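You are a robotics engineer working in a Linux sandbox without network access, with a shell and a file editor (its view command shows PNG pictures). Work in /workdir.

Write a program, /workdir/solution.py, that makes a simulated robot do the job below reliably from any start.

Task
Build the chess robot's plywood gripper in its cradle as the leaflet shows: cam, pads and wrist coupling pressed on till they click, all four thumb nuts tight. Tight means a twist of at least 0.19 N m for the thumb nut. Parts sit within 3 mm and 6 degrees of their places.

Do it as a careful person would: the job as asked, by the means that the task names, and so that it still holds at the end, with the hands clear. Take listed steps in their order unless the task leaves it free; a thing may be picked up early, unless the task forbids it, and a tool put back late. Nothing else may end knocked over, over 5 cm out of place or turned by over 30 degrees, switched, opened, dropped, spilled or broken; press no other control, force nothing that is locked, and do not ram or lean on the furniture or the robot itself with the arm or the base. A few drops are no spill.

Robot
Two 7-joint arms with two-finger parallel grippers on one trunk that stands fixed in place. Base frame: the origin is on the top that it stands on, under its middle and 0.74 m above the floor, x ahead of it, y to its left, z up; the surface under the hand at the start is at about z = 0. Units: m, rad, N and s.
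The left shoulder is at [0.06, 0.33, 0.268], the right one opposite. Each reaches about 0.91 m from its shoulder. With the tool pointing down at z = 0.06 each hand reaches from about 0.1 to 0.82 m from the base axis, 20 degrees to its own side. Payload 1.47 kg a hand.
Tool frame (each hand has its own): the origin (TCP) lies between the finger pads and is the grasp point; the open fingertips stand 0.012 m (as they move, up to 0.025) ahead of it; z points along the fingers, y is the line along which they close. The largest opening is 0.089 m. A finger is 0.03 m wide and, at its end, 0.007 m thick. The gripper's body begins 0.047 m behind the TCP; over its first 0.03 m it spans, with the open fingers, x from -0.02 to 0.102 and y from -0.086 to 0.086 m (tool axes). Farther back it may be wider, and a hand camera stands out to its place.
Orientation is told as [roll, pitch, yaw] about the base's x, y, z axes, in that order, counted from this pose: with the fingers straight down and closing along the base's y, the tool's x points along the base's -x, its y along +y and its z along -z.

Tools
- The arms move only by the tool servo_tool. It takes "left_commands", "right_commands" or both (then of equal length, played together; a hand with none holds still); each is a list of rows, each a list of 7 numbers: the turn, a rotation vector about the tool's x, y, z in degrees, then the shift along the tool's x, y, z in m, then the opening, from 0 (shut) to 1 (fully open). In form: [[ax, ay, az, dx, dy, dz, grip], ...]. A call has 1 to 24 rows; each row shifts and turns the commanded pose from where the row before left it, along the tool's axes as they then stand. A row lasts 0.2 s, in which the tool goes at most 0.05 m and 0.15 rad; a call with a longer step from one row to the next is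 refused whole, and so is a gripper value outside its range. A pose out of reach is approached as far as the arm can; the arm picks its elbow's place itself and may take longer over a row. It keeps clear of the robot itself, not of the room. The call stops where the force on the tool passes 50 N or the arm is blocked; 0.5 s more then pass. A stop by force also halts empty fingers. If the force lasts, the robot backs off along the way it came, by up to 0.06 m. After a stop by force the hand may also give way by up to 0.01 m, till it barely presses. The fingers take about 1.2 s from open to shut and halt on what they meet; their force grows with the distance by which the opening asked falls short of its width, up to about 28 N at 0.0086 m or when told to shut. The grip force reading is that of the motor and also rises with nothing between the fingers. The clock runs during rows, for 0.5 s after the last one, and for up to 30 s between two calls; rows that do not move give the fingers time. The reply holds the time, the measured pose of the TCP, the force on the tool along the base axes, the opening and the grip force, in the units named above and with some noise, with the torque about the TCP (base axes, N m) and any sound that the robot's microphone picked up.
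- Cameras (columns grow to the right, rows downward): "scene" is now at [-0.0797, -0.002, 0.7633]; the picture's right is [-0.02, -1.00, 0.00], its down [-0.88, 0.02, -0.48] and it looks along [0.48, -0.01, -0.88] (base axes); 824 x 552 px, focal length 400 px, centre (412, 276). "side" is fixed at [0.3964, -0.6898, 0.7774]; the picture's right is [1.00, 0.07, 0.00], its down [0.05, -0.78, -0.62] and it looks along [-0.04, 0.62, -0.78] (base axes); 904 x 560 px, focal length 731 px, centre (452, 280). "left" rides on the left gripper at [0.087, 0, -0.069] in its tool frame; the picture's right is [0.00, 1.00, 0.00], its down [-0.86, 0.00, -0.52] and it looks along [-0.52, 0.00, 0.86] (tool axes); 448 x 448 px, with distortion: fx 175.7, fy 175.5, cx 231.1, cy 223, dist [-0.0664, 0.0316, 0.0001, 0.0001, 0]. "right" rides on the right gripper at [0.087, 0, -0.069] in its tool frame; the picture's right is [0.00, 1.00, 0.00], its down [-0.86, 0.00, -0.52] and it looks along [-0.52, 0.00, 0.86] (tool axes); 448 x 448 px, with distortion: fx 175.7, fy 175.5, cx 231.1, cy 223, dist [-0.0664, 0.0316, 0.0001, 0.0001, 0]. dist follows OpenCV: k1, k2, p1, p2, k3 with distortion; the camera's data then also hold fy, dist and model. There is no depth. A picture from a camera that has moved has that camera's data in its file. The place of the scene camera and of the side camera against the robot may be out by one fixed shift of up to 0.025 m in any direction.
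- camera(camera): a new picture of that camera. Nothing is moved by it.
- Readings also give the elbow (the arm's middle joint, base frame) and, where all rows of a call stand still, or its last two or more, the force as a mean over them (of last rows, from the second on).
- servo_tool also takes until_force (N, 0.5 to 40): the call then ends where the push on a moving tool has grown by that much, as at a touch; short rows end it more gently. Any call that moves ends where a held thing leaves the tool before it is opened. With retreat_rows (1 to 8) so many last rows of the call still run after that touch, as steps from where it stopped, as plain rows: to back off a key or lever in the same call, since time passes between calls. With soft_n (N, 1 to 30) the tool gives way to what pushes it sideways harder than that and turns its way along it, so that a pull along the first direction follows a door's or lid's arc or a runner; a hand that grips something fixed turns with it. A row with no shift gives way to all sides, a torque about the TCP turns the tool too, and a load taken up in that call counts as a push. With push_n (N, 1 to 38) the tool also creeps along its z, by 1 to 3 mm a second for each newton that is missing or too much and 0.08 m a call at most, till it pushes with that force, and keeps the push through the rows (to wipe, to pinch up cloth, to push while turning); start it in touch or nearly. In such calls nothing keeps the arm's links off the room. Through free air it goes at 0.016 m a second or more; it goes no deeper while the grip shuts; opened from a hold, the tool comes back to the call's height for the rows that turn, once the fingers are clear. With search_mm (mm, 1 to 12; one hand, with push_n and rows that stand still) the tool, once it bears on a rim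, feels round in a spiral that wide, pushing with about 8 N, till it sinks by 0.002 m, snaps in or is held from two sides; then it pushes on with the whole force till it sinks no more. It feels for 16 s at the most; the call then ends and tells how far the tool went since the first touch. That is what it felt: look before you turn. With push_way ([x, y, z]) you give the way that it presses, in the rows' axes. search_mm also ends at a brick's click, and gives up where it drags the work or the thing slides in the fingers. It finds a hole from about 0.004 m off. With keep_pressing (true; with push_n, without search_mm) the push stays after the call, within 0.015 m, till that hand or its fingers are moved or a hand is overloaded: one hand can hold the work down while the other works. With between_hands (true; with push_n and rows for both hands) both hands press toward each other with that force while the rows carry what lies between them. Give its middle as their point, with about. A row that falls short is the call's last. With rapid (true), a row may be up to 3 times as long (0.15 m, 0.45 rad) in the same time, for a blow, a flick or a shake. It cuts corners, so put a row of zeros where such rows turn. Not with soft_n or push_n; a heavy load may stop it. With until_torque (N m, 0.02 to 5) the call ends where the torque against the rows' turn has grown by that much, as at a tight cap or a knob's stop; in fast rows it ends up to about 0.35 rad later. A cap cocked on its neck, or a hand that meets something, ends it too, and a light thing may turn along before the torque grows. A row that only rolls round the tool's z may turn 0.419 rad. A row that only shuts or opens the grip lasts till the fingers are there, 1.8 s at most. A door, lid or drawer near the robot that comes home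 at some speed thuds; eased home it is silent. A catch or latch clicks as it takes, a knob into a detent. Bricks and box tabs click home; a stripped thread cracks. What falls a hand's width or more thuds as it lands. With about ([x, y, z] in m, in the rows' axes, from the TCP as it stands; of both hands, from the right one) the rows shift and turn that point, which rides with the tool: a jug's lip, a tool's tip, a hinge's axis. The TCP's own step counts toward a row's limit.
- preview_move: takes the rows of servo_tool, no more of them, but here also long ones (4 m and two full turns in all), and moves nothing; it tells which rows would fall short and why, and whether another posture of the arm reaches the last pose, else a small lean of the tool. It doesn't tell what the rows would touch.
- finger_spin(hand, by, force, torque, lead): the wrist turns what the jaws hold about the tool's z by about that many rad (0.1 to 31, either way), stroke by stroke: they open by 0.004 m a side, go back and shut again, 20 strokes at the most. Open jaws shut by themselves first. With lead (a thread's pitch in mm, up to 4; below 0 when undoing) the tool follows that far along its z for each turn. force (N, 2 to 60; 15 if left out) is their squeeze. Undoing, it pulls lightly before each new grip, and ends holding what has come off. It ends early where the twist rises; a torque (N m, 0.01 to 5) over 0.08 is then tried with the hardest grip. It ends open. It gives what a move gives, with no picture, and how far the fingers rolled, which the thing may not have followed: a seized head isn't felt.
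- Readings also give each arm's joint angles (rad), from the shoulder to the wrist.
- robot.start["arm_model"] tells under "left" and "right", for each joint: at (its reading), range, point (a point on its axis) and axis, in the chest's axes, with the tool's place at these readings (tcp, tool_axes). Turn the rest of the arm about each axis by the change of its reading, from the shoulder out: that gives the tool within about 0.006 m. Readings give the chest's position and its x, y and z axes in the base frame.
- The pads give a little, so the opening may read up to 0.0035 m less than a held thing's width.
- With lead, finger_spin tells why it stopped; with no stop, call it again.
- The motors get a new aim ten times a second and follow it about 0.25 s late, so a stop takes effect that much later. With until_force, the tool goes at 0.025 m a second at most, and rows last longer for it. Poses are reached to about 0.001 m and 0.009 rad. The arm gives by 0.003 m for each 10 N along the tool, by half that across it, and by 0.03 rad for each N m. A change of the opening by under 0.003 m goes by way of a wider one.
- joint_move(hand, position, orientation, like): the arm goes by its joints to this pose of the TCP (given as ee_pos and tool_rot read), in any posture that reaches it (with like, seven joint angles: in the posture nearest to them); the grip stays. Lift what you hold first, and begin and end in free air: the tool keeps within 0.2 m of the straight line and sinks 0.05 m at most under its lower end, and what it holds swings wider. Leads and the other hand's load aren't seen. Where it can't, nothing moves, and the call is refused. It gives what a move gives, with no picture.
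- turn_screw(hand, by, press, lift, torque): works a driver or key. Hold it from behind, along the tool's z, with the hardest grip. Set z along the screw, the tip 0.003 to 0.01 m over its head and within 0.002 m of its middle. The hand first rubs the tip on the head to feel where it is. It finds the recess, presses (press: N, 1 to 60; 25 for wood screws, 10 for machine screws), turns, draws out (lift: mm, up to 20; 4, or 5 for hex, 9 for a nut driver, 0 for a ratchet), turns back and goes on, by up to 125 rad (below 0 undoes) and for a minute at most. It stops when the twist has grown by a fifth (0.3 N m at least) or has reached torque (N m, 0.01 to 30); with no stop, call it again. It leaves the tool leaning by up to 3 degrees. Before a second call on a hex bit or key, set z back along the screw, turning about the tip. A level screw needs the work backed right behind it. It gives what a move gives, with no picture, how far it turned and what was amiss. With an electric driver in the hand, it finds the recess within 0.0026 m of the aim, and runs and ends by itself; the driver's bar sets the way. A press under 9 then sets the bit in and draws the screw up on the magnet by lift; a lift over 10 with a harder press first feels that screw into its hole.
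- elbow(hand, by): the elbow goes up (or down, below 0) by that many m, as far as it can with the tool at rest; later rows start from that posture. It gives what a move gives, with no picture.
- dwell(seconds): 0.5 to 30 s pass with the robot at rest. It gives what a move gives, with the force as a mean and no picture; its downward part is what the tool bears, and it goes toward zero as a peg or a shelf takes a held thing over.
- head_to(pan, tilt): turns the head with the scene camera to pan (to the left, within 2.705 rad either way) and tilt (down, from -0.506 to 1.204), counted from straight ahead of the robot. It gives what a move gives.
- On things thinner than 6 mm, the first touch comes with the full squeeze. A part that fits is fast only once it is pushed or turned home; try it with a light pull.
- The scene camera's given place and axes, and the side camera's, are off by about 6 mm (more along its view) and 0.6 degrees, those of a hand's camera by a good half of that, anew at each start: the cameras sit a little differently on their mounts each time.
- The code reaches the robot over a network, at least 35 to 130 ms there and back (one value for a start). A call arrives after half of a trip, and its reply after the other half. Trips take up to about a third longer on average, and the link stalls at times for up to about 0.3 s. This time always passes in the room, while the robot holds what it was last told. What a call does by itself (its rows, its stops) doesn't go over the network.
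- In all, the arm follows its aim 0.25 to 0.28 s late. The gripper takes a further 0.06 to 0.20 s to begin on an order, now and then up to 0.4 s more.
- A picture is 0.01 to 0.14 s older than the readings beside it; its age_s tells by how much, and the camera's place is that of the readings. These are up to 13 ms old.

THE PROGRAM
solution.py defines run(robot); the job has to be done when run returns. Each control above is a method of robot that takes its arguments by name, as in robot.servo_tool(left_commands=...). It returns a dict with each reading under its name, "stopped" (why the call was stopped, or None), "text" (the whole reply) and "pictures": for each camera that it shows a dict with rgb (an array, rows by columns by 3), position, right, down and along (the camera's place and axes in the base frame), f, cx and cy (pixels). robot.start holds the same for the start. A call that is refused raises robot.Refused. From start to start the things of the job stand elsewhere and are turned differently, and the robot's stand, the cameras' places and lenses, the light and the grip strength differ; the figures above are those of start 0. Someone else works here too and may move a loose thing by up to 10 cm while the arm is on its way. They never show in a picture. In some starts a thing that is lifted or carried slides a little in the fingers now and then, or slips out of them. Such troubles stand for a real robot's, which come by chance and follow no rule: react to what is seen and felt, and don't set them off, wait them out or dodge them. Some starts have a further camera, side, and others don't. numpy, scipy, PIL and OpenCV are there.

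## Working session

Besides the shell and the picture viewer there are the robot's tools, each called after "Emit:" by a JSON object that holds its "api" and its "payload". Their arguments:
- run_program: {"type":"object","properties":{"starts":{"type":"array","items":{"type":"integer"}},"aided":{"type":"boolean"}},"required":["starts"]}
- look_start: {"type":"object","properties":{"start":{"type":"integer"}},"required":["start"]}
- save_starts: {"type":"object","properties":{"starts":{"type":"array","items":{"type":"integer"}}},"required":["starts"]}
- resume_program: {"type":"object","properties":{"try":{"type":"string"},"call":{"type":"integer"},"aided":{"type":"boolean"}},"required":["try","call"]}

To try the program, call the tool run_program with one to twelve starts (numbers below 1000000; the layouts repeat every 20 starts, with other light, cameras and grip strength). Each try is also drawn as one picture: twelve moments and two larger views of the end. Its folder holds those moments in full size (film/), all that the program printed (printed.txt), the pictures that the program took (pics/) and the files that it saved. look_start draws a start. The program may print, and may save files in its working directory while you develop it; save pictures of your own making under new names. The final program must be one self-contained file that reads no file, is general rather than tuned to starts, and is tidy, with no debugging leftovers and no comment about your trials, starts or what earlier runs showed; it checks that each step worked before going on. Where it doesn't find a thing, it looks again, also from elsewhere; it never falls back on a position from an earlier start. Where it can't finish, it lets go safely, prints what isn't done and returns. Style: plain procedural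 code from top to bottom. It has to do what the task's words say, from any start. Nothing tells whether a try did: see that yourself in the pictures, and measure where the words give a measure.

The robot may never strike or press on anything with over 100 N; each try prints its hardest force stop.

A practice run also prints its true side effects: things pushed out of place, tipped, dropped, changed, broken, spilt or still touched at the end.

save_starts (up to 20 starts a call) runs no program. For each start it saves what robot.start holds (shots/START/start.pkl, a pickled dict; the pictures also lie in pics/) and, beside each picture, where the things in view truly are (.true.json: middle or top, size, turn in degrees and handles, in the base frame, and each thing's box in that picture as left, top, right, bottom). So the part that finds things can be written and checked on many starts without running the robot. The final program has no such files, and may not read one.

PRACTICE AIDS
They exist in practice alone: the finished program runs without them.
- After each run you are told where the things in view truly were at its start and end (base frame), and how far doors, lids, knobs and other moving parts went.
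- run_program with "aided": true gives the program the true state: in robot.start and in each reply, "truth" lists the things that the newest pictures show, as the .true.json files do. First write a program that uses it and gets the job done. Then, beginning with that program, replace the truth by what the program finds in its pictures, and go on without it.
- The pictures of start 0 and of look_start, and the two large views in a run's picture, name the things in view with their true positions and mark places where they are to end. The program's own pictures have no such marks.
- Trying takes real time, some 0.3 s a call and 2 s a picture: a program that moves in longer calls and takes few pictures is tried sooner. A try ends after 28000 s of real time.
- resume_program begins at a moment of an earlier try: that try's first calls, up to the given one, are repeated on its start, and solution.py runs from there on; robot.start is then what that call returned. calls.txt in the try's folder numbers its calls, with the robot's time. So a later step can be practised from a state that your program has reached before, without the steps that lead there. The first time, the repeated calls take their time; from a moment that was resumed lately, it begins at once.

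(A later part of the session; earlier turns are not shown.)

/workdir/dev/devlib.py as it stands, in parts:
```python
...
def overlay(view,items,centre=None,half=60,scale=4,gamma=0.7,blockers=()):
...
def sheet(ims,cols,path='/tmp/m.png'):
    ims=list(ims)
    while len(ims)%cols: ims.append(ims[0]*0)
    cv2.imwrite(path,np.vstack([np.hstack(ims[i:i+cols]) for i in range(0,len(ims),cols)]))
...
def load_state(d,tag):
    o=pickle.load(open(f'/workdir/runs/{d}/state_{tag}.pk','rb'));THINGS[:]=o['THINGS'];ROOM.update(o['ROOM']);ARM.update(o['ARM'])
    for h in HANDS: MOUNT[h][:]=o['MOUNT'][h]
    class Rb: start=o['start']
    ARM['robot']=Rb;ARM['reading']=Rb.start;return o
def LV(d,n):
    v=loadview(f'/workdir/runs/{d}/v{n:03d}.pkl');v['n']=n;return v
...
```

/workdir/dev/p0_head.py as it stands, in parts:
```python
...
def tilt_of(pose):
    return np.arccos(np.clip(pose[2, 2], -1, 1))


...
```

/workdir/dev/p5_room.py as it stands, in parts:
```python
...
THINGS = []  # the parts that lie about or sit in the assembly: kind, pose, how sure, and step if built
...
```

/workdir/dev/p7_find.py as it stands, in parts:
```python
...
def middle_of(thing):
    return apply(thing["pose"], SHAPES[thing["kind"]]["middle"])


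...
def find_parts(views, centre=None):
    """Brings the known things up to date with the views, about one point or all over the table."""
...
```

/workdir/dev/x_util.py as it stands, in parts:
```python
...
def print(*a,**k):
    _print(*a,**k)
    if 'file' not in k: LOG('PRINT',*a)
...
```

```bash
cd /workdir/dev; cat p9*.py
```

```text
# ---------------------------------------------------------------- the assembly

STEPS = [  # the leaflet's order: kind, what it sits on, seat (mm), height over the seat at which it meets its pin (mm)
    ("plate", None, (0, 0, 0), 0),
    ("servo", "plate", (30, 0, 9), 6),
    ("cam", "servo", (*SHAFT, 35.5), 8),
    *(("bush", "plate", (*at, 9), 47) for at in PIVOTS),
    ("left finger", "plate", (*PIVOTS[0], 35), 21),
    ("right finger", "plate", (*PIVOTS[1], 35), 21),
    *(("collar", "plate", (*at, 47.5), 8.5) for at in PIVOTS),
    ("pad", "left finger", (*np.add(PIVOTS[0], FINGER_TIP), 47), 11),
    ("pad", "right finger", (*np.add(PIVOTS[1], FINGER_TIP), 47), 11),
    *(("spacer", "plate", (*at, 9), 69.5) for at in STUDS),
    ("cover", "plate", (0, 0, 58), 20),
    *(("nut", "plate", (*at, 70), 8.5) for at in STUDS),
    ("coupling", "cover", (0, 0, 65), 16),
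]
SEATED = np.array([0.6 * MM, 0.6 * MM, 0.1 * MM, 1e-5, 1e-5, 0.01])  # how freely a fit may shift and turn a built part
SWINGS = sorted(range(-10, 11, 2), key=abs)  # degrees by which a finger may have swung on its bush
NECK = 12.5 * MM  # the height over its seat at which a finger meets its bush
DABS = np.vstack([np.zeros((2, 2)), polygon(0.7, 6), polygon(1.3, 12), polygon(1.9, 16)]) * MM
THREAD = 6 * MM  # a nut's way from the thread's start to the cover
PITCH = 1 * MM
STROKE, PULL = 5.5, 0.3  # the wrist's whole turn, and a short one
TIGHT = 0.21  # the twist asked for, with an allowance for the reading's noise
DOUBTS = []  # what could not be made sure of


def get_bearings():
    """Finds the cradle, calibrates both hand cameras on it and finds all parts."""
    place_room(find_mat())
    place_leaflet(ROOM["base"] @ frame([0.11, 0, -MAT_TOP]))
    views = []
    for hand in HANDS:
        close, wide = calibration_views(hand), survey_views(hand)
        place_room(calibrate(close + wide[:6:5], ROOM["base"]))
        learn_colours(hand, wide)
        views += close + wide
    sort_colours(views)
    place_leaflet(find_leaflet(views))
    find_parts(views)


def built_parts():
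    return sorted((thing for thing in THINGS if "step" in thing), key=lambda thing: thing["step"])


def built(kind):
    return next(thing for thing in built_parts() if thing["kind"] == kind)


def steps_left():
    return sorted(set(range(len(STEPS))) - {thing["step"] for thing in built_parts() if not thing.get("slack")})


def refit_built(thing, views):
    """Finds a built part within its play; a finger may have swung, and its pad with it."""
    offsets = [frame()]
    if "finger" in thing["kind"]:
        offsets = [frame(axes=spin(angle)) for angle in np.radians(SWINGS)]
    if thing["kind"] == "pad":
        offsets = [frame([0, FINGER_TIP[0] * angle * MM, 0]) for angle in np.radians(SWINGS)]
    if len(offsets) > 1:
        thing["pose"] = thing["seat"]
    return refit(thing, views, SEATED, offsets)


def seat_as_seen(step, seat, view):
    """The seat as the part that carries it stands now."""
    carrier = built(STEPS[step][1])
    refit_built(carrier, [view])
    return carrier["pose"] @ inverse(carrier["seat"]) @ seat


def look_at_hold():
    """Finds the held part between the fingers, in which it may have slid."""
    check_hold()
    held, view = ARM["held"], take_view(ARM["held"]["hand"])
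    thing = held["thing"]
    thing["pose"] = camera_pose(view) @ inverse(held["camera"]) @ held["in tool"]
    play = {"cam": 0.07, "left finger": 0.02, "right finger": 0.02}.get(thing["kind"], 0.005)
    skews = [frame(axes=spin(angle)) for angle in (0, play, -play)]
    firm = refit(thing, [view], [0.6 * MM, 0.6 * MM, 0.1 * MM, 1e-3, 1e-3, play], skews)
    pose, to_tool = thing["pose"], inverse(view["tool"]) @ thing["pose"]
    slides = [inverse(to_tool) @ frame([x * MM, 0, z * MM], turn([0, pitch, 0])) @ to_tool
              for x, z, pitch in ((0, 0, 0), (4, 0, 0), (-4, 0, 0), (0, 4, 0), (0, 0, 0.15), (0, 0, -0.15))]
    if refit(thing, [view], [2 * MM, 2 * MM, 2 * MM, 0.05, 0.05, 0.05], slides) < firm + 0.15:
        thing["pose"] = pose
    held.update({"in tool": inverse(view["tool"]) @ thing["pose"], "camera": inverse(view["tool"]) @ camera_pose(view)})
    return view


def height_over(seat):
    return held_pose()[2, 3] - seat[2, 3]


def sink(seat, height, step, force=3):
    """Lowers the held part in such steps to a height over its seat; False where it met something."""
    unhindered = move_up(ARM["held"]["hand"], height - height_over(seat), step=step, until_force=force)
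    check_hold()
    return unhindered


def dab_on(seat):
    """Feels for the bush with light dabs ever farther out, as a finger tips in the jaws when pressed on the rim."""
    hand, level = ARM["held"]["hand"], NECK + MM
    tool = seat @ inverse(ARM["held"]["in tool"])
    for offset in DABS:
        for height in (level + 1.2 * MM, level - 1.2 * MM):
            move_exactly(hand, shifted(tool, [*offset, height]))
        LOG("dab", round(level / MM, 1), pp(inverse(seat) @ held_pose())[:3], reading(hand, "contact_force"))
        if height_over(seat) < level - 0.7 * MM:
            if sink(seat, NECK - 3.5 * MM, 0.4 * MM, 2):
                return True
            level = height_over(seat)
    return False


def twist_off(finger):
    """Draws a pad that has not clicked off its pin, turning it to and fro so that the finger stays down."""
    hand = ARM["held"]["hand"]
    grip, axis = ARM["grip"][hand], ARM["held"]["in tool"][:3, 3].tolist()
    for _ in range(4):
        let_in = tool_pose(hand)
        set_opening(hand, ARM["held"]["width"] + 6 * MM)
        move_exactly(hand, let_in)
        set_opening(hand, 0)
        for _ in range(2):
            send(hand, [[0, 0, 7 * way, 0, 0, -0.4 * MM, grip] for way in [1, 1, -1, -1, -1, -1, 1, 1] * 2], about=axis)
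        view = look_at_hold()
        lying = refit_built(finger, [view])
        LOG("twisted off", lying, truths("pad"), truths("finger"))
        if lying > 0.45:
            return
        move(hand, raised(let_in, -2 * MM), until_force=4)


def set_on(step, seat):
    """Sets the held part on its pin and pushes it home, or a nut down to its thread."""
    held = ARM["held"]
    hand, kind, rim = held["hand"], held["thing"]["kind"], STEPS[step][3] * MM
    go_to(hand, raised(seat, rim + 7 * MM) @ inverse(held["in tool"]), [seat @ inverse(held["in tool"])])
    built("plate")["moved"] = True
    for width in (3, 3, 5):
        view = look_at_hold()
        goal, to_tool = seat_as_seen(step, seat, view), inverse(held["in tool"])
        if tilt_of(goal @ to_tool @ frame(axes=FINGERS_DOWN)) > 0.1:
            raise Trouble(f"the {kind} has turned in the fingers")
        move_exactly(hand, raised(goal, rim + 2.5 * MM) @ to_tool)
        LOG("centred", pp(inverse(goal) @ held_pose()))
        ARM["clicked"] = False
        if "finger" in kind:
            if sink(goal, NECK + 3 * MM, 2 * MM) and dab_on(goal):
                sink(goal, -2 * MM, 1.5 * MM)
        elif sink(goal, rim - 2.5 * MM, 0.7 * MM):
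            sink(goal, -3 * MM, 3.5 * MM, 4)
        LOG("touched", pp(inverse(goal) @ held_pose()))
        if height_over(goal) > 2.5 * MM and not ARM["clicked"] and "finger" not in kind:
            push(hand, 9, search_mm=width)
            LOG("searched", pp(inverse(goal) @ held_pose()))
        if kind in CLICKING and (ARM["clicked"] or height_over(goal) < rim - 3 * MM):
            for force in (10, 15, 20):
                push(hand, force)
                LOG("pressed", pp(inverse(goal) @ held_pose()))
                if ARM["clicked"]:
                    return
        elif 1.2 * MM < height_over(goal) < min(rim, NECK) - 3.5 * MM:
            push(hand, 6)
            LOG("homed", pp(inverse(goal) @ held_pose()))
        if height_over(goal) < 2.5 * MM:
            if kind not in CLICKING:
                return
            if gap_xy(seat_as_seen(step, seat, look_at_hold()), held_pose()) < 3.5 * MM:
                if kind == "pad":
                    twist_off(built(STEPS[step][1]))
                held["in tool"] = turned_over(kind, held["in tool"])
                raise Trouble(f"the {kind} does not click this way up")
        lift(rim + 7 * MM - height_over(goal))
    raise Trouble(f"the {kind} does not go on")


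def look_back(hand, thing):
    """Lifts the hand off a part that has been fitted; unless the part shows on its seat, the work is to be checked."""
    thing["pose"] = thing["seat"]
    draw_back(hand)
    built("plate")["moved"] = refit_built(thing, [take_view(hand)]) < 0.35
    LOG("truth", truths(thing["kind"]), truths("finger") + truths("pad") if thing["step"] > 5 else "")


def roll(hand, angle, pitch=0.0, **options):
    """Turns the tool about its own axis, following a thread of this pitch; tells how far it turned."""
    count, start = int(abs(angle) / 0.4) + 1, reading(hand, "joint angles")[6]
    row = [0, 0, np.degrees(angle / count), 0, 0, pitch * angle / count / (2 * np.pi), ARM["grip"][hand]]
    send(hand, [row] * count, **options)
    return abs(reading(hand, "joint angles")[6] - start)


def is_tight(twists):
    return len(twists) >= 8 and np.sum(np.greater(twists, TIGHT)) >= 4


def wrench(hand, twists):
    """One stroke with the hardest grip: fast till the nut resists, then in short pulls, noting the twist of each."""
    set_opening(hand, 0)
    LOG("gripped", reading(hand, "opening"), reading(hand, "grip_force"), reading(hand, "contact_force"), nut_yaw(hand))
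    left = STROKE - roll(hand, STROKE, PITCH, until_torque=0.12)
    LOG("ran", round(STROKE - left, 2), reading(hand, "moment")[2], nut_yaw(hand))
    while left > PULL and not is_tight(twists):
        roll(hand, PULL)
        left, twist = left - PULL, reading(hand, "moment")[2]
        LOG("pull", twist, nut_yaw(hand), reading(hand, "opening"), reading(hand, "contact_force"))
        if twists or twist > 0.12:
            twists.append(twist)


def tighten(nut):
    """Runs a nut down its thread with a light grip, then turns it on till the wrist has felt it tight several times."""
    width, twists = FITTING["nut"][2] * MM, []
    over_stud = nut["pose"][:3, 3] * [1, 1, 0] + UP * (nut["seat"][2, 3] - 0.5 * MM + tip_reach(width))
    hand, tool = nut["slack"], frame(over_stud, tool_pose(nut["slack"])[:3, :3])
    if gap(tool_pose(hand), tool) > 0.07:
        hand, tool = first_way([frame(over_stud, tool_axes(yaw)) for yaw in (0, 1.5, -1.5)])
        go_to(hand, over(tool), [tool])
    set_opening(hand, width + 9 * MM)
    reach_down(hand, tool)
    way = -np.sign(forward(hand, reading(hand, "joint angles"))[2][6, 2])
    for _ in range(14):
        roll(hand, -STROKE / 2 - way * reading(hand, "joint angles")[6])
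        move_exactly(hand, frame(over_stud, tool_axes(heading(tool_pose(hand)[:3, 1]) - np.pi / 2)))
        lower = raised(nut["pose"], -STROKE / (2 * np.pi) * PITCH)
        if lower[2, 3] > nut["seat"][2, 3] - THREAD:
            set_opening(hand, width - 3.5 * MM)
            roll(hand, STROKE, PITCH)
            nut["pose"] = lower
        else:
            wrench(hand, twists)
        set_opening(hand, width + 9 * MM)
        if is_tight(twists) or len(twists) > 40:
            if not is_tight(twists):
                DOUBTS.append(f"the fingers slip on a nut at about {max(twists):.2f} N m")
            nut.update(slack=None, seat=raised(nut["seat"], -THREAD))
            return look_back(hand, nut)
    raise Trouble("a nut does not get tight")


def fit_part(thing, step):
    """Carries an upright part to its seat and fits it; False where the hand cannot do that from where it lies."""
    kind = thing["kind"]
    seat = ROOM["base"] @ frame(np.multiply(STEPS[step][2], MM))
    plan = plan_fitting(thing, seat)
    if plan is None:
        return False
    hand, grip, spare, turned = plan
    LOG("fit", kind, hand, "part", pp(thing["pose"]), "tool", pp(thing["pose"] @ grip), "seat tool", pp(turned @ grip), spare)
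    pick(hand, thing, grip, FITTING[kind][2] * MM, spare)
    lift()
    set_on(step, turned)
    let_go({"nut": 9, "left finger": 4, "right finger": 4}.get(kind, 7) * MM)
    ROOM.update(felt=[], moves=0)
    thing.update(step=step, seat=seat if kind in ROUND else turned, sure=1.0, moved=False, slack=kind == "nut" and hand)
    look_back(hand, thing)
    if kind in ("pad", "coupling") and not any(STEPS[later][0] == kind for later in steps_left()):
        built("plate")["jostled"] = True
    return True


def check_work():
    """Looks the assembly over.  A part that is not seen on its seat is sought, and if found is to be fitted again."""
    plate = built("plate")
    views = views_round(middle_of(plate), 0.21)
    for thing in built_parts():
        score, blockers = refit_built(thing, views), blockers_near(middle_of(thing), thing)
        in_view = sum(len(visible_edges(SHAPES[thing["kind"]], thing["pose"], view, blockers)) for view in views)
        LOG("checked", thing["kind"], round(score, 2), in_view)
        if score < 0.3 and in_view > 100 and thing is not plate:
            thing.update(pose=thing["seat"], sure=0.44)
    find_parts(views, middle_of(plate))
    if any(thing["sure"] < 1 for thing in built_parts()):
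        search_table(0.0)
    for thing in built_parts():
        thing.update(sure=1.0, moved=False)


def draw_straight(pad, place):
    """Takes hold of a pad where it stands and draws it to its place."""
    _, tip, width, _ = FITTING["pad"]
    grips = [frame([0, 0, tip * MM + tip_reach(width * MM)], tool_axes(yaw)) for yaw in (0, 0.7, -0.7, 1.5)]
    hand, tool = first_way(sorted((pad["pose"] @ grip for grip in grips),
                                  key=lambda tool: -min(clearance(tool, (width + 10) * MM, pad), 2 * MM)))
    go_to(hand, raised(tool, 0.02), [tool], (width + 10) * MM)
    reach_down(hand, tool)
    set_opening(hand, (width - 3.5) * MM)
    move_exactly(hand, shifted(tool, (place - pad["pose"])[:3, 3] * [1, 1, 0]))
    set_opening(hand, (width + 8) * MM)
    pad["pose"] = place
    draw_back(hand)


def straighten_fingers():
    """Looks whether the fingers have swung aside on their bushes, and draws them back by their pads."""
    plate = built("plate")
    pads = [thing for thing in built_parts() if thing["kind"] == "pad"]
    for limit in (1.6 * MM, 1.6 * MM, 2.2 * MM, 2.2 * MM):
        views = views_from(hands_in_turn()[0], [viewpoint(apply(plate["pose"], [-0.09, 0, 0.05]), 0.17, 0, 0, 170)])
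        for thing in (plate, *pads):
            refit_built(thing, views)
        on_plate = [plate["pose"] @ inverse(plate["seat"]) @ pad["seat"] for pad in pads]
        places = [(pad, shifted(place, (pad["seat"] - place)[:3, 3] / 3)) for pad, place in zip(pads, on_plate)]
        crooked = [(pad, place) for pad, place in places if abs((inverse(place) @ pad["pose"])[1, 3]) > limit]
        LOG("pads", [pp(inverse(place) @ pad["pose"])[:2] for pad, place in places], truths("pad"))
        if not crooked:
            return
        for pad, place in crooked:
            draw_straight(pad, place)
    if not steps_left():
        DOUBTS.append("its fingers may not be straight")


def press_again():
    """Presses with shut fingers on each clicking part that lies open, since one of them has popped."""
    hand, ARM["popped"] = hands_in_turn()[0], False
    for thing in built_parts():
        tool = frame(apply(thing["pose"], 2 * SHAPES[thing["kind"]]["middle"]) + UP * tip_reach(0), tool_axes(0))
        if thing["kind"] in CLICKING and is_clear(hand_at(0), raised(tool, 0.01), 2 * MM, thing):
            go_to(hand, raised(tool, 0.01), [tool], 0)
            move(hand, raised(tool, -3 * MM), MM, until_force=3)
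            push(hand, 15)
            draw_back(hand)


def in_the_way():
    """Loose parts so near the cradle that the growing assembly would shut them in."""
    return [thing for thing in THINGS if "step" not in thing and thing["kind"] != "cover" and not thing.get("stays")
            and gap_between(WORK_ZONE, ROOM["base"], SHAPES[thing["kind"]], thing["pose"]) < 0]


def take_up(thing, step=None):
    """Looks closer at a doubtful part, or fits it, or else stands it up on a bare patch; False where nothing serves."""
    if not thing["close"] and (thing["sure"] < 0.5 or not is_upright(thing)):
        thing["moved"] = True
        return True
    return step is not None and is_upright(thing) and fit_part(thing, step) or resettle(thing)


def work_on(step, mishaps):
    """Does the next thing that a step of the leaflet needs."""
    free_hands()
    kind, plate = STEPS[step][0], built("plate")
    moved = [thing for thing in THINGS if thing.get("moved") and "step" not in thing]
    loose = [thing for thing in THINGS if thing["kind"] == kind and "step" not in thing]
    slack = [thing for thing in THINGS if thing.get("slack")]
    if moved:
        look_round(moved[0])
    elif plate.get("moved"):
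        check_work()
    elif plate.get("jostled"):
        plate["jostled"] = mishaps < 3
        straighten_fingers()
        plate.update(jostled=False, moved=not steps_left())
    elif ARM["popped"]:
        press_again()
        plate["jostled"] = True
    elif slack:
        tighten(slack[0])
    elif not loose:
        check_work()
        if missing(kind) > 0:
            search_table(0.02 * (-1) ** mishaps)
        if missing(kind) > 0:
            raise Trouble(f"no {kind} is to be found")
    elif in_the_way():
        thing = min(in_the_way(), key=lambda thing: SHAPES[thing["kind"]]["radius"])
        thing["stays"] = not take_up(thing, step if thing["kind"] == kind else None)
    else:
        thing = max(loose, key=lambda thing: thing["sure"] + is_upright(thing))
        if not take_up(thing, step) and not nudge(thing):
            ROOM["felt"].clear()
            others = [other for other in THINGS if other is not thing and "step" not in other]
            for other in sorted(others, key=lambda other: gap(other["pose"], thing["pose"]))[:1]:
                if gap(other["pose"], thing["pose"]) < 0.12:
                    take_up(other)
            raise Trouble(f"no grip on the {kind} has room")


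def assemble():
    """Works through the leaflet, trying anew after each mishap."""
    rounds, mishaps = np.zeros((2, len(STEPS)), int)
    while steps_left() or built("plate").get("jostled") or built("plate").get("moved") or ARM["popped"]:
        step = min(steps_left(), default=0)
        rounds[step] += 1
        if rounds[step] > 40 or mishaps[step] > 8:
            raise Trouble(f"the {STEPS[step][0]} could not be fitted" if step else "the pads are not straight")
        try:
            work_on(step, mishaps[step])
        except (Trouble, ARM["robot"].Refused) as trouble:
            mishaps[step] += 1
            print(f"Trying again, as {trouble}.")


def withdraw():
    """Lets go of anything still held and lifts the hands clear."""
    try:
        free_hands()
        for hand in ARM["at work"]:
            rise(hand)
    except (Trouble, ARM["robot"].Refused) as trouble:
        print(f"The hands are not clear, as {trouble}.")


def run(robot):
    ARM["robot"] = robot
    note(robot.start)
    for hand in HANDS:
        ARM["grip"][hand] = min(1.0, float(reading(hand, "opening")) / (WIDEST - MM))
    try:
        for last_try in (False, False, True):
            try:
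                get_bearings()
                break
            except (Trouble, robot.Refused):
                if last_try:
                    raise
        assemble()
        print("The gripper is built" + "".join(f", but {doubt}" for doubt in DOUBTS) + ".")
    except (Trouble, robot.Refused) as trouble:
        print(f"Stopped, as {trouble}.  Not done: {', '.join(STEPS[step][0] for step in steps_left())}.")
    withdraw()
```

```bash
cd /workdir/dev; cat lg.sh; cd ../runs; ls | grep 035; cat 035_start67/printed.txt | head -40; grep -n "PRINT\|====\| ! " 035_start67/log.txt | cut -c1-170 | tail -70
```

```text
#!/bin/bash
# lg.sh dir from_time to_time
awk -v a=${2:-0} -v b=${3:-99999} '$1>=a && $1<=b' /workdir/runs/$1/log.txt | grep -v " found \| push " | sed -e 's/\["stopped in row . (.* hand): the force on the tool changed by as much.*$/[touch]/' -e "s/'the .* tool went since the first touch: /went /" -e "s/'stopped in row . (.* hand): it sank and bears again, or is held from two sides'/sank/" -e 's/  */ /g' -e 's/\[ /[/g' -e 's/-0\. /0 /g' -e 's/ 0\. / 0 /g' | cut -c1-${4:-170}
035_start104
035_start118
035_start119
035_start60
035_start67
035_start69
035_start70
035_start71
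035_start75
035_start77
035_start83
035_start94
Trying again, as the pad has slipped out.
Trying again, as the bush has slipped out.
Trying again, as the collar has slipped out.
Trying again, as the pad does not click this way up.
Trying again, as the pad does not click this way up.
Trying again, as the pad has slipped out.
Trying again, as the cover has slipped out.
Trying again, as no cover is to be found.
Trying again, as no cover is to be found.
Trying again, as no cover is to be found.
CRASH s('/workdir/dev/STOP') or os.stat('log.txt').st_mtime>float(open('/workdir/dev/DEADLINE').read()): raise SystemError('dev stop')
                                                                                                                       ^^^^^^^^^^^^^^^^^^^^^^^^^^^^^
SystemError: dev stop

31: 245.2   48 ==== step 1 servo round 3 calls 179
36: 278.8   51 ==== step 1 servo round 4 calls 194
39: 310.2   58 ==== step 1 servo round 5 calls 217
58: 384.1   59 ==== step 2 cam round 6 calls 243
66: 421.9   60   ! ['heard: snap', "stopped in row 3 (right hand): the force on the tool changed by as much as was asked; the commanded pose now lies on the row's line, a
71: 425.8   60 ==== step 3 bush round 7 calls 272
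82: 470.8   67 ==== step 4 bush round 8 calls 297
86: 522.4   94   ! ['stopped in row 1 (right hand): the held thing left the tool']
87: 522.4   94 PRINT Trying again, as the bush has slipped out.
88: 522.4   94 ==== step 4 bush round 9 calls 313
89: 523.1   94   ! ['stopped in row 1 (right hand): the held thing left the tool']
92: 558.3   97 ==== step 4 bush round 10 calls 340
96: 603.0   98 ==== step 4 bush round 11 calls 366
99: 643.7  102 ==== step 4 bush round 12 calls 397
110: 677.9  104 ==== step 5 left finger round 13 calls 416
122: 709.9  105 ==== step 6 right finger round 14 calls 438
134: 744.0  107 ==== step 7 collar round 15 calls 460
143: 773.7  108   ! ['the left tool went since the first touch: [-0.0006, 0.0003, -0.0078]', 'stopped in row 3 (left hand): it sank and bears again, or is held from two s
147: 775.8  108 ==== step 8 collar round 16 calls 479
151: 797.8  110   ! ['heard: thud', 'stopped (left hand): the held thing left the tool']
152: 797.8  110 PRINT Trying again, as the collar has slipped out.
153: 797.8  110 ==== step 8 collar round 17 calls 490
157: 946.3  126 ==== step 8 collar round 18 calls 622
168: 983.6  127 ==== step 9 pad round 19 calls 642
193:1046.4  132 PRINT Trying again, as the pad does not click this way up.
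194:1046.4  132 ==== step 9 pad round 20 calls 673
198:1098.3  135 ==== step 9 pad round 21 calls 710
217:1127.6  140 ==== step 9 pad round 22 calls 731
236:1186.9  144 PRINT Trying again, as the pad does not click this way up.
237:1186.9  144 ==== step 9 pad round 23 calls 765
241:1229.6  148 ==== step 9 pad round 24 calls 794
260:1256.3  155 ==== step 9 pad round 25 calls 813
263:1301.2  161 PRINT Trying again, as the pad has slipped out.
264:1301.2  161 ==== step 9 pad round 26 calls 832
265:1301.9  161   ! ['stopped in row 1 (left hand): the held thing left the tool']
268:1329.0  163 ==== step 9 pad round 27 calls 855
272:1369.1  172 ==== step 9 pad round 28 calls 873
275:1396.8  175 ==== step 9 pad round 29 calls 896
279:1432.3  182 ==== step 9 pad round 30 calls 912
282:1460.0  185 ==== step 9 pad round 31 calls 935
290:1492.8  188   ! ['heard: snap', "stopped in row 4 (left hand): the force on the tool changed by as much as was asked; the commanded pose now lies on the row's line, a
295:1496.3  189 ==== step 10 pad round 32 calls 955
299:1524.2  194 ==== step 10 pad round 33 calls 970
302:1552.5  197 ==== step 10 pad round 34 calls 993
310:1583.5  198   ! ['heard: snap']
315:1587.0  198 ==== step 11 spacer round 35 calls 1013
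328:1629.3  200 ==== step 11 spacer round 36 calls 1048
339:1659.4  201 ==== step 12 spacer round 37 calls 1068
348:1710.0  205   ! ['the right tool went since the first touch: [-0.0029, -0.0013, -0.0719]', 'stopped in row 3 (right hand): it sank and bears again, or is held from tw
352:1712.3  205 ==== step 13 spacer round 38 calls 1095
363:1758.8  206 ==== step 14 spacer round 39 calls 1122
372:1802.8  208   ! ['the left tool went since the first touch: [0.0012, 0.0014, 0.0001]', 'stopped in row 3 (left hand): it sank and bears again, or is held from two sid
376:1804.9  208 ==== step 15 cover round 40 calls 1142
380:1823.7  210   ! ['stopped (left hand): the held thing left the tool']
381:1823.7  210 PRINT Trying again, as the cover has slipped out.
382:1823.7  210 ==== step 15 cover round 41 calls 1153
386:1999.7  324 ==== step 15 cover round 42 calls 1285
387:1999.7  324 ==== step 15 cover round 43 calls 1285
391:2212.3  476 ==== step 15 cover round 44 calls 1416
392:2212.3  476 ==== step 15 cover round 45 calls 1416
395:2418.1  598 ==== step 15 cover round 46 calls 1547
427:2625.5  735 PRINT Trying again, as no cover is to be found.
428:2625.5  735 ==== step 15 cover round 47 calls 1678
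460:2832.7  870 PRINT Trying again, as no cover is to be found.
461:2832.7  870 ==== step 15 cover round 48 calls 1809
493:3040.0 1000 PRINT Trying again, as no cover is to be found.
494:3040.0 1000 ==== step 15 cover round 49 calls 1940
527:3248.7 1115 ==== step 15 cover round 50 calls 2071
528:3248.7 1115 ==== step 15 cover round 51 calls 2071
531:3457.2 1246 ==== step 15 cover round 52 calls 2202
```

```bash
cd /workdir/dev; ./lg.sh 035_start67 1710 2001 230; cat devlib.py
```

```text
1710.0 205 ! [went [-0.0029, -0.0013, -0.0719]', sank]
1710.0 205 searched [0.4 0.5 -1.9 -0.7 0.2 0.3]
1712.3 205 refit spacer [-0.9 -0.9 0 0 0 0 ] 0.22 0.6 [184]
1712.3 205 truth [('spacer', [466.0, -70.0, 48.0], 143.0, 0), ('spacer', [466.0, 21.0, 48.0], -132.0, 0), ('spacer', [171.0, -233.0, 25.0], 36.0, 0), ('spacer', [282.0, -43.0, 39.0], -166.0, 0)] [('plywood finger', [377.0, 2.0, 61
1712.3 205 ==== step 13 spacer round 38 calls 1095
1712.3 206 fit spacer left part [172.2 -232.1 0 0 0 -0.3] tool [172.2 -232.1 64.4 -166.5 -68.4 0 ] seat tool [377. 22.6 87.4 46.4 173.9 0 ] 0.01
1731.6 206 refit spacer [-0.3 0.3 0 0 0 0 ] 0.59 0.66 [185]
1736.9 206 closed 0.014 0.014 [-0.7 1. 0.1 0 0 0.1]
1747.1 206 refit spacer [-0.2 0.1 0 0. 0 -0.3] 0.64 0.67 [186]
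1747.1 206 refit spacer [0.1 0.6 -0.1 1.1 -0.4 0 ] 0.67 0.74 [186]
1747.1 206 refit plate [-0.1 -0.1 0 0 0 -0.1] 0.67 0.68 [186]
1749.3 206 centred [-0.4 -0.4 72.6 -0.2 0.1 -0.1]
1756.7 206 touched [0. 0.4 0.8 0.1 0 -0.1]
1758.8 206 refit spacer [-0.1 0 0 0. 0 0 ] 0.66 0.66 [187]
1758.8 206 truth [('spacer', [466.0, -69.0, 48.0], 143.0, 0), ('spacer', [466.0, 21.0, 48.0], -132.0, 0), ('spacer', [376.0, 21.0, 48.0], 127.0, 0), ('spacer', [282.0, -43.0, 39.0], -166.0, 0)] [('plywood finger', [377.0, 2.0, 61.
1758.8 206 ==== step 14 spacer round 39 calls 1122
1758.8 208 fit spacer left part [283.1 -42.1 14. 0 0 -0.1] tool [283.1 -42.1 78.3 23.7 178.4 0 ] seat tool [377.2 -67.4 87.4 -46.7 173.8 0 ] 0.016
1765.5 208 refit spacer [-0.1 0.6 0 0. 0 0 ] 0.6 0.71 [188]
1770.8 208 closed 0.0131 0.014 [0.4 0.4 0.5 0 0. 0 ]
1775.2 208 refit spacer [0.6 0.5 0 0 0 -0.3] 0.23 0.33 [189]
1775.2 208 refit spacer [0. 0.9 0.8 0.2 0.9 0 ] 0.33 0.7 [189]
1775.2 208 refit plate [-0.1 0.6 0 0 0 0 ] 0.52 0.6 [189]
1776.7 208 centred [0.1 -0.1 72.7 0.2 0 0. ]
1782.0 208 touched [1.2 0 33.4 0.2 -0.1 0 ]
1802.8 208 ! [went [0.0012, 0.0014, 0.0001]', sank]
1802.8 208 searched [2.8 -0.2 0 0.3 0.4 0.2]
1804.9 208 refit spacer [0 0.6 0 0 0 0 ] 0.54 0.7 [190]
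1804.9 208 truth [('spacer', [467.0, -68.0, 48.0], 144.0, 0), ('spacer', [466.0, 22.0, 48.0], -132.0, 0), ('spacer', [376.0, 22.0, 48.0], 127.0, 0), ('spacer', [376.0, -68.0, 48.0], -127.0, 0)] [('plywood finger', [377.0, 2.0, 61.
1804.9 208 ==== step 15 cover round 40 calls 1142
1804.9 210 fit cover left part [446.1 -223. 14. 0 0. 10.3] tool [446.1 -223. 47.9 39.4 -175.6 0 ] seat tool [422.1 -22.3 105.9 -23.7 178.4 0 ] 0.016
1812.5 210 refit cover [0. 0.5 0 0. 0 0 ] 0.61 0.71 [191]
1817.8 210 closed 0.014 0.014 [-0.9 0.7 0.3 0 0. 0.2]
1823.7 210 ! ['stopped (left hand): the held thing left the tool']
1823.7 210 PRINT Trying again, as the cover has slipped out.
1823.7 210 ==== step 15 cover round 41 calls 1153
1846.4 211 look round cover [0.4218 -0.0224 0.0715] [192, 193, 194, 195, 196]
1846.4 267 search assembly [192, 193, 194, 195, 196]
1999.7 324 ==== step 15 cover round 42 calls 1285
1999.7 324 ==== step 15 cover round 43 calls 1285
import pickle,glob,os,sys
for f in sorted(glob.glob('/workdir/dev/p[0-9]*.py')): exec(compile(open(f).read(),f,'exec'))
np.set_printoptions(precision=4,suppress=True,linewidth=200)
R0=np.diag([-1.,1,-1])
def loadview(f):
    r=pickle.load(open(f,'rb'));(h,p),=r['pictures'].items();s=r['state']
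    v=make_view(h,p,frame(s[h+'_ee_pos'],Rotation.from_euler('xyz',s[h+'_tool_rot']).as_matrix()@R0),s[h+'_opening']);v['raw']=p['rgb'];v['truth']=r.get('truth');v['name']=os.path.basename(f)[:-4];return v
def overlay(view,items,centre=None,half=60,scale=4,gamma=0.7,blockers=()):
    c=project(view,np.array(centre if centre is not None else items[0][1][:3,3]))
    n=int(2*half*scale);A=np.array([[-scale,0,n/2+scale*c[0]],[0,-scale,n/2+scale*c[1]]],float)
    a=cv2.warpAffine(view.get('raw',view['rgb']),A,(n,n),flags=cv2.INTER_CUBIC)[:,:,::-1]
    a=np.ascontiguousarray((255*(np.clip(a,0,255)/255)**gamma).astype(np.uint8))
    for shape,pose in items:
        i=visible_edges(shape,pose,view,blockers)
        for u in project(view,apply(pose,shape['point'][i]))@A[:,:2].T+A[:,2]:
            if np.abs(u).max()<1e4: cv2.circle(a,(int(round(u[0])),int(round(u[1]))),1 if scale>2.5 else 0,(255,0,255),-1)
    return a
def sheet(ims,cols,path='/tmp/m.png'):
    ims=list(ims)
    while len(ims)%cols: ims.append(ims[0]*0)
    cv2.imwrite(path,np.vstack([np.hstack(ims[i:i+cols]) for i in range(0,len(ims),cols)]))
def fit_params(build,par,groups,spread,reaches=(4,3,3,2,2,1.5,1.5,1.5,1.5),calibrate=False,psd=2.0):
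    """groups: list of [pose, views]; fits named params + poses."""
    names=list(par);x=np.array([par[n] for n in names],float)+1e-3*np.sin(np.arange(len(names))+1);x0=x.copy();n=len(x);G=len(groups)
    sp=np.r_[[psd]*n,np.tile(spread,G),[5e-3 if calibrate else 1e-9]*3,[0.01 if calibrate else 1e-9]*3];ch=np.zeros(len(sp))
    for reach in reaches:
        sh=build(dict(zip(names,x)));D=[]
        for k in range(n):
            y=x.copy();y[k]+=1e-5;D.append((build(dict(zip(names,y)))['point']-sh['point'])/1e-5)
        D=np.array(D);J=[];O=[];W=[]
        for g,(pose,views) in enumerate(groups):
            for v in views:
                i=visible_edges(sh,pose,v)
                if not len(i): continue
                r,o,w=edge_equations(sh,pose,v,i,reach);j=np.zeros((len(i),len(sp)))
                j[:,:n]=np.sum((D[:,i]@pose[:3,:3].T)*r[:,:3],2).T;j[:,n+6*g:n+6*g+6]=r[:,:6];j[:,-6:]=r[:,6:]
                J.append(j);O.append(o);W.append(w)
        s=robust_step(np.vstack(J),np.concatenate(O),np.concatenate(W),reach,sp,ch);ch+=s;x+=s[:n]
        for g in range(G):
            d=s[n+6*g:n+6*g+6];p=groups[g][0];groups[g][0]=frame(p[:3,3]+d[:3],turn(d[3:])@p[:3,:3])
        MOUNT[groups[0][1][0]['hand']]+=s[-6:]
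    par=dict(zip(names,x));sh=build(par)
    print({k:round(float(v),2) for k,v in par.items()})
    for pose,views in groups: print('  pose',pose[:3,3]*1000,np.degrees(turn_of(pose[:3,:3])),'agree',round(agreement(sh,pose,views),3))
    return sh,par
import json
def truth_of(s):
    th={}
    for c in ['scene','side','left','right']:
        f=f'/workdir/shots/{s%20}/pics/000_{c}.true.json'
        if os.path.exists(f):
            for t in json.load(open(f))['things']: th[(t['name'],tuple(t['centre']))]=t
    return list(th.values())
def survey_dir(s): return [d for d in sorted(glob.glob(f'/workdir/runs/02[345]_start{s}')) if os.path.exists(d+'/survey.pk')][-1]
STARTS=[20,21,22,23,24,25,6,27,28,29,30,31,32,33,34,35,37,18,39]
def load_survey(s):
    d=survey_dir(s);o=pickle.load(open(d+'/survey.pk','rb'));V=[];cal=d+'/cal2.pk';C={}
    if os.path.exists(cal): C=pickle.load(open(cal,'rb'))
    for h in HANDS:
        c,v=[[loadview(d+'/v%03d.pkl'%n) for n in ns] for ns in o[h][2:]]
        if h not in C:
            b=calibrate(c+[v[0],v[5]],o['rough']);C[h]=(b,MOUNT[h].copy());pickle.dump(C,open(cal,'wb'));print(s,h,b[:2,3],round(agreement(BASE,b,c),2))
        MOUNT[h][:]=C[h][1];place_room(C[h][0]);learn_colours(h,v);V+=c+v
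    T={}
    for v in V:
        for t in v['truth'] or []: T[(t['name'],tuple(np.round(t['centre'],2)))]=t
    return V,list(T.values())
def pp(T): return np.r_[T[:3,3]*1000,np.degrees(turn_of(T[:3,:3]))].round(1)
def LOG(*a): print(*a)
def DEBUG(*a): pass
def load_state(d,tag):
    o=pickle.load(open(f'/workdir/runs/{d}/state_{tag}.pk','rb'));THINGS[:]=o['THINGS'];ROOM.update(o['ROOM']);ARM.update(o['ARM'])
    for h in HANDS: MOUNT[h][:]=o['MOUNT'][h]
    class Rb: start=o['start']
    ARM['robot']=Rb;ARM['reading']=Rb.start;return o
def LV(d,n):
    v=loadview(f'/workdir/runs/{d}/v{n:03d}.pkl');v['n']=n;return v
PAL=np.array([(60,60,60),(0,128,255),(0,0,255),(0,255,255),(255,0,0),(100,170,200),(255,0,255),(255,255,255),(0,90,0)],np.uint8)
def colour_crop(v,p,half=45,scale=3.4):
    w=dict(v);w['raw']=PAL[v['colours']][...,::-1].copy();return overlay(w,[],centre=p,half=half,scale=scale,gamma=1)
```

View /workdir/runs/035_start67/film.png

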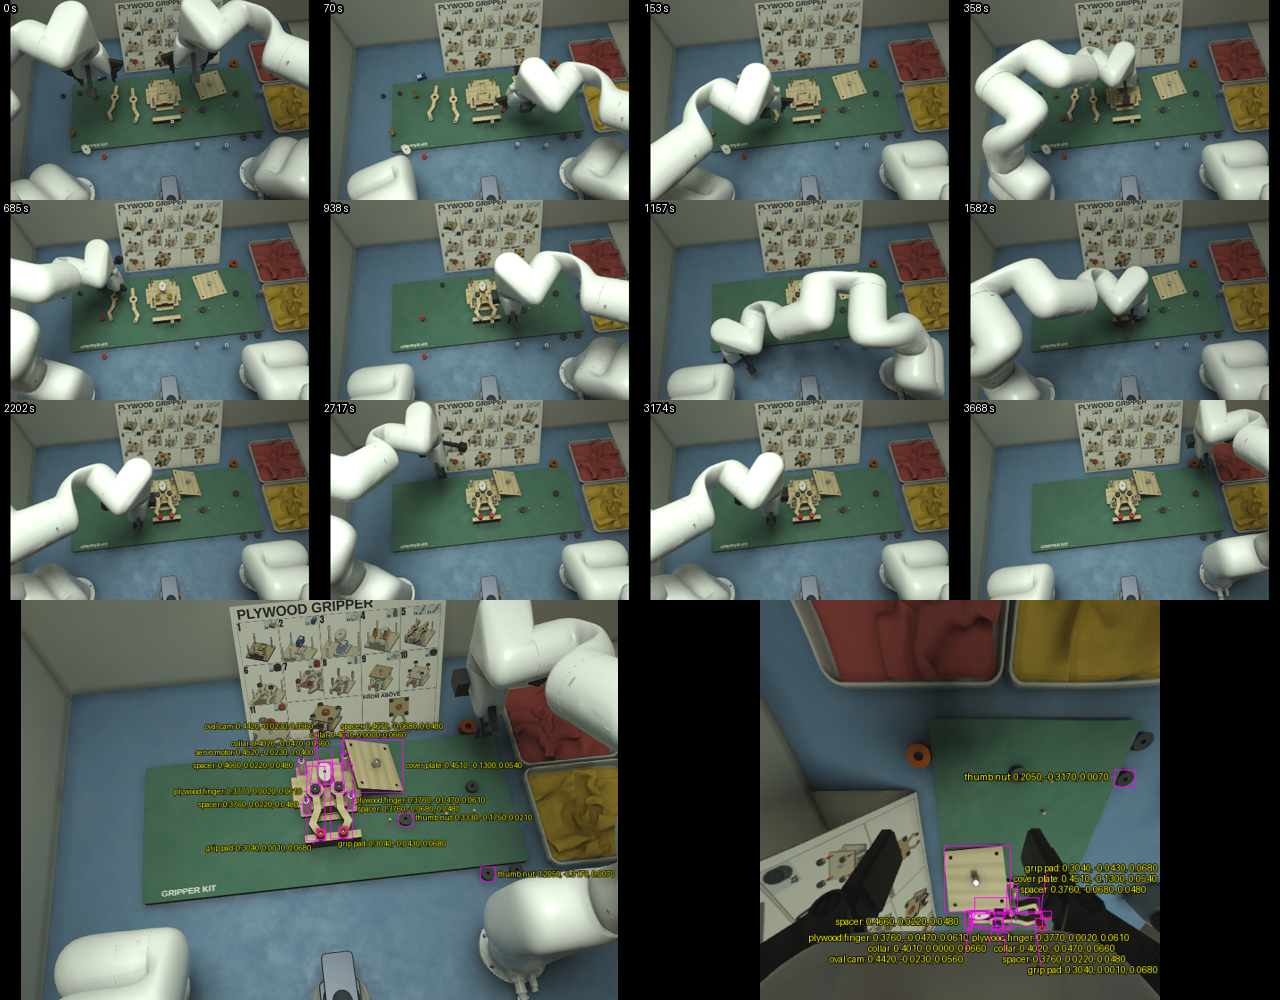

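```bash
cd /workdir/dev; cat t70.py | head -40; cat > t77.py <<'E'
exec(open('/workdir/dev/devlib.py').read())
d='035_start67'
o=load_state(d,'041')
V=[LV(d,n) for n in range(192,197)]
print([ (t['name'],t['centre'],t.get('yaw'),t.get('tilt')) for t in V[0]['truth'] if 'cover' in t['name']])
def DEBUG(seed,found,most):
    print('seed',seed,round(most),[(f[2]['kind'],round(f[0],2),round(f[1],2),round(f[2]['sure'],2),round(np.degrees(tilt_of(f[2]['pose']))),np.round(middle_of(f[2])*1000)) for f in found if isinstance(f,tuple)])
THINGS[:]=[t for t in THINGS if t['kind']!='cover']
import time;t0=time.time()
find_parts(V,np.array([0.4218,-0.0224,0.0715]))
print(time.time()-t0)
sheet([overlay(v,[],centre=[0.45,-0.1,0.04],half=100,scale=2) for v in V],3)
E
OMP_NUM_THREADS=1 python t77.py | cut -c1-260 | head -70
```

```text
from devlib import *
import devlib,re,sys,time
for s in sys.argv[1:]:
    d='034_start'+s;L=open(f'../runs/{d}/log.txt').read().split('\n');rnd=None;landed=None
    for l in L:
        m=re.search(r'round (\d+) calls',l)
        if m: rnd=int(m[1])
        if 'LANDED' in l: landed=l[l.index('['):][:200]
        if 'look round' in l and landed:
            ns=eval(l[l.rindex('['):]);o=load_state(d,'%03d'%rnd);V=[LV(d,n) for n in ns]
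            if ARM['held']:
                th=[t for t in THINGS if t is ARM['held']['thing']][0]
            else: th=[t for t in THINGS if t.get('moved') and 'step' not in t][0]
            tg=np.array([float(x) for x in l[l.index('[')+1:l.index(']')].split()])
            THINGS[:]=[t for t in THINGS if t is not th]
            print(d,rnd,th['kind'],landed);t0=time.time()
            find_parts(V,tg);print('   missing',{k:missing(k) for k in SHAPES if missing(k)},round(time.time()-t0),'s');landed=None
[('cover plate', [0.451, -0.13, 0.054], -173.0, 31)]
seed [ 0.4878 -0.1244  0.034 ] 2134 [('cover', np.float64(0.33), np.float64(0.4), np.float64(0.21), 0, array([ 451., -115.,   34.])), ('cover', np.float64(0.11), np.float64(0.68), np.float64(-0.04), 69, array([ 452., -109.,   81.]))]
seed [ 0.4238 -0.1004  0.07  ] 2151 [('cover', np.float64(-0.43), np.float64(0.42), np.float64(-0.55), 0, array([ 452., -114.,   34.])), ('cover', np.float64(0.21), np.float64(0.69), np.float64(0.06), 64, array([ 450., -110.,   73.]))]
seed [ 0.4238 -0.1364  0.034 ] 2149 [('cover', np.float64(0.32), np.float64(0.43), np.float64(0.2), 0, array([ 451., -115.,   34.])), ('cover', np.float64(0.11), np.float64(0.69), np.float64(-0.04), 67, array([ 450., -109.,   77.]))]
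seed [ 0.4598 -0.0924  0.07  ] 2148 [('cover', np.float64(0.33), np.float64(0.42), np.float64(0.21), 0, array([ 451., -115.,   34.])), ('cover', np.float64(0.19), np.float64(0.69), np.float64(0.04), 66, array([ 450., -112.,   75.]))]
seed [ 0.4598 -0.1524  0.026 ] 2132 [('cover', np.float64(0.3), np.float64(0.38), np.float64(0.18), 0, array([ 455., -115.,   34.])), ('cover', np.float64(0.19), np.float64(0.68), np.float64(0.04), 65, array([ 449., -111.,   73.]))]
seed [ 0.5278 -0.1524  0.002 ] 2146 [('cover', np.float64(0.13), np.float64(0.69), np.float64(-0.02), 64, array([ 450., -111.,   69.]))]
seed [ 0.5318 -0.1084  0.002 ] 2055 [('cover', np.float64(0.15), np.float64(0.66), np.float64(0.0), 71, array([ 452., -112.,   79.]))]
search assembly [192, 193, 194, 195, 196]
seed [ 0.4701 -0.1073  0.054 ] 2107 [('cover', np.float64(-0.37), np.float64(0.35), np.float64(-0.47), 0, array([ 447., -115.,   34.])), ('cover', np.float64(0.15), np.float64(0.68), np.float64(0.0), 76, array([ 452., -111.,   77.]))]
seed [ 0.4221 -0.1073  0.062 ] 2119 [('cover', np.float64(0.31), np.float64(0.4), np.float64(0.19), 0, array([ 451., -115.,   34.])), ('cover', np.float64(0.12), np.float64(0.68), np.float64(-0.03), 66, array([ 450., -112.,   76.]))]
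seed [ 0.5101 -0.0593  0.11  ] 2118 [('cover', np.float64(0.27), np.float64(0.33), np.float64(0.18), 0, array([ 467., -113.,   34.])), ('cover', np.float64(0.12), np.float64(0.68), np.float64(-0.03), 72, array([ 450., -114.,   77.]))]
seed [ 0.5101 -0.0873  0.11  ] 2049 [('cover', np.float64(0.17), np.float64(0.66), np.float64(0.02), 64, array([ 450., -110.,   70.]))]
seed [ 0.4661 -0.0393  0.11  ] 1722 [('cover', np.float64(-0.46), np.float64(0.28), np.float64(-0.56), 0, array([ 462., -122.,   34.])), ('cover', np.float64(0.15), np.float64(0.55), np.float64(0.0), 71, array([ 462., -112.,   79.]))]
43.84647297859192
```

```bash
cd /workdir/dev; head -c 900 ../runs/035_start118/calls.txt; ls ../runs/035_start118 | grep -v "^v[0-9]\|^state" ; cat ../runs/035_start118/printed.txt | cut -c1-200 | head; grep -n "DROP\|LANDED" ../runs/035_start118/log.txt | cut -c1-250
```

```text
1 1.9 s joint_move
2 3.6 s joint_move
3 5.3 s joint_move
4 7.0 s joint_move
5 8.3 s joint_move
6 8.7 s camera
7 10.2 s joint_move
8 10.6 s camera
9 12.1 s joint_move
10 12.4 s camera
11 17.9 s joint_move
12 18.9 s servo_tool
13 19.3 s camera
14 20.2 s servo_tool
15 21.9 s joint_move
16 23.0 s servo_tool
17 23.4 s camera
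18 24.2 s servo_tool
19 26.0 s joint_move
20 27.8 s joint_move
21 28.8 s servo_tool
22 29.2 s camera
23 30.1 s servo_tool
24 31.7 s joint_move
25 33.2 s joint_move
26 34.2 s servo_tool
27 34.6 s camera
28 35.5 s servo_tool
29 37.4 s joint_move
30 39.2 s servo_tool
31 39.6 s camera
32 40.5 s servo_tool
33 42.4 s joint_move
34 44.2 s servo_tool
35 44.6 s camera
36 45.5 s servo_tool
37 46.9 s joint_move
38 48.0 s servo_tool
39 48.4 s camera
40 49.2 s servo_tool
41 50.7 s joint_move
42 51.7 s servo_tool
43 52.1 s camera
44 53.0 s servo_tool
45 54.4 s joint_move
46 55.5 s servcalls.txt
film
film.png
log.txt
pics
printed.txt
solution.py
Trying again, as the servo has slipped out.
Trying again, as the fingers met something on their way down.
Trying again, as the bush has slipped out.
Trying again, as the right finger has slipped out.
Stopped, as the right finger could not be fitted.  Not done: right finger, collar, collar, pad, pad, spacer, spacer, spacer, spacer, cover, nut, nut, nut, nut, coupling.
26: 231.1   40 DROP servo False [474.3  99.6 163.8  -0.1   0.   -0.1]
27: 232.3   40 LANDED [('servo motor', [513.0, 64.0, 24.0], -16.0, 90)]
112: 775.6  152 DROP bush False [448.8  43.6 157.5   0.    0.   -0.1]
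114: 776.8  152 LANDED [('pivot bush', [449.0, 44.0, 42.0], 164.0, 0), ('pivot bush', [401.0, 101.0, 42.0], -16.0, 0)]
154: 967.1  168 DROP right finger False [443.8 105.6 173.4  -0.1  -0.3  -0. ]
155: 968.6  168 LANDED [('plywood finger', [375.0, 102.0, 61.0], -90.0, 0), ('plywood finger', [524.0, 98.0, 14.0], -166.0, 173)]
```

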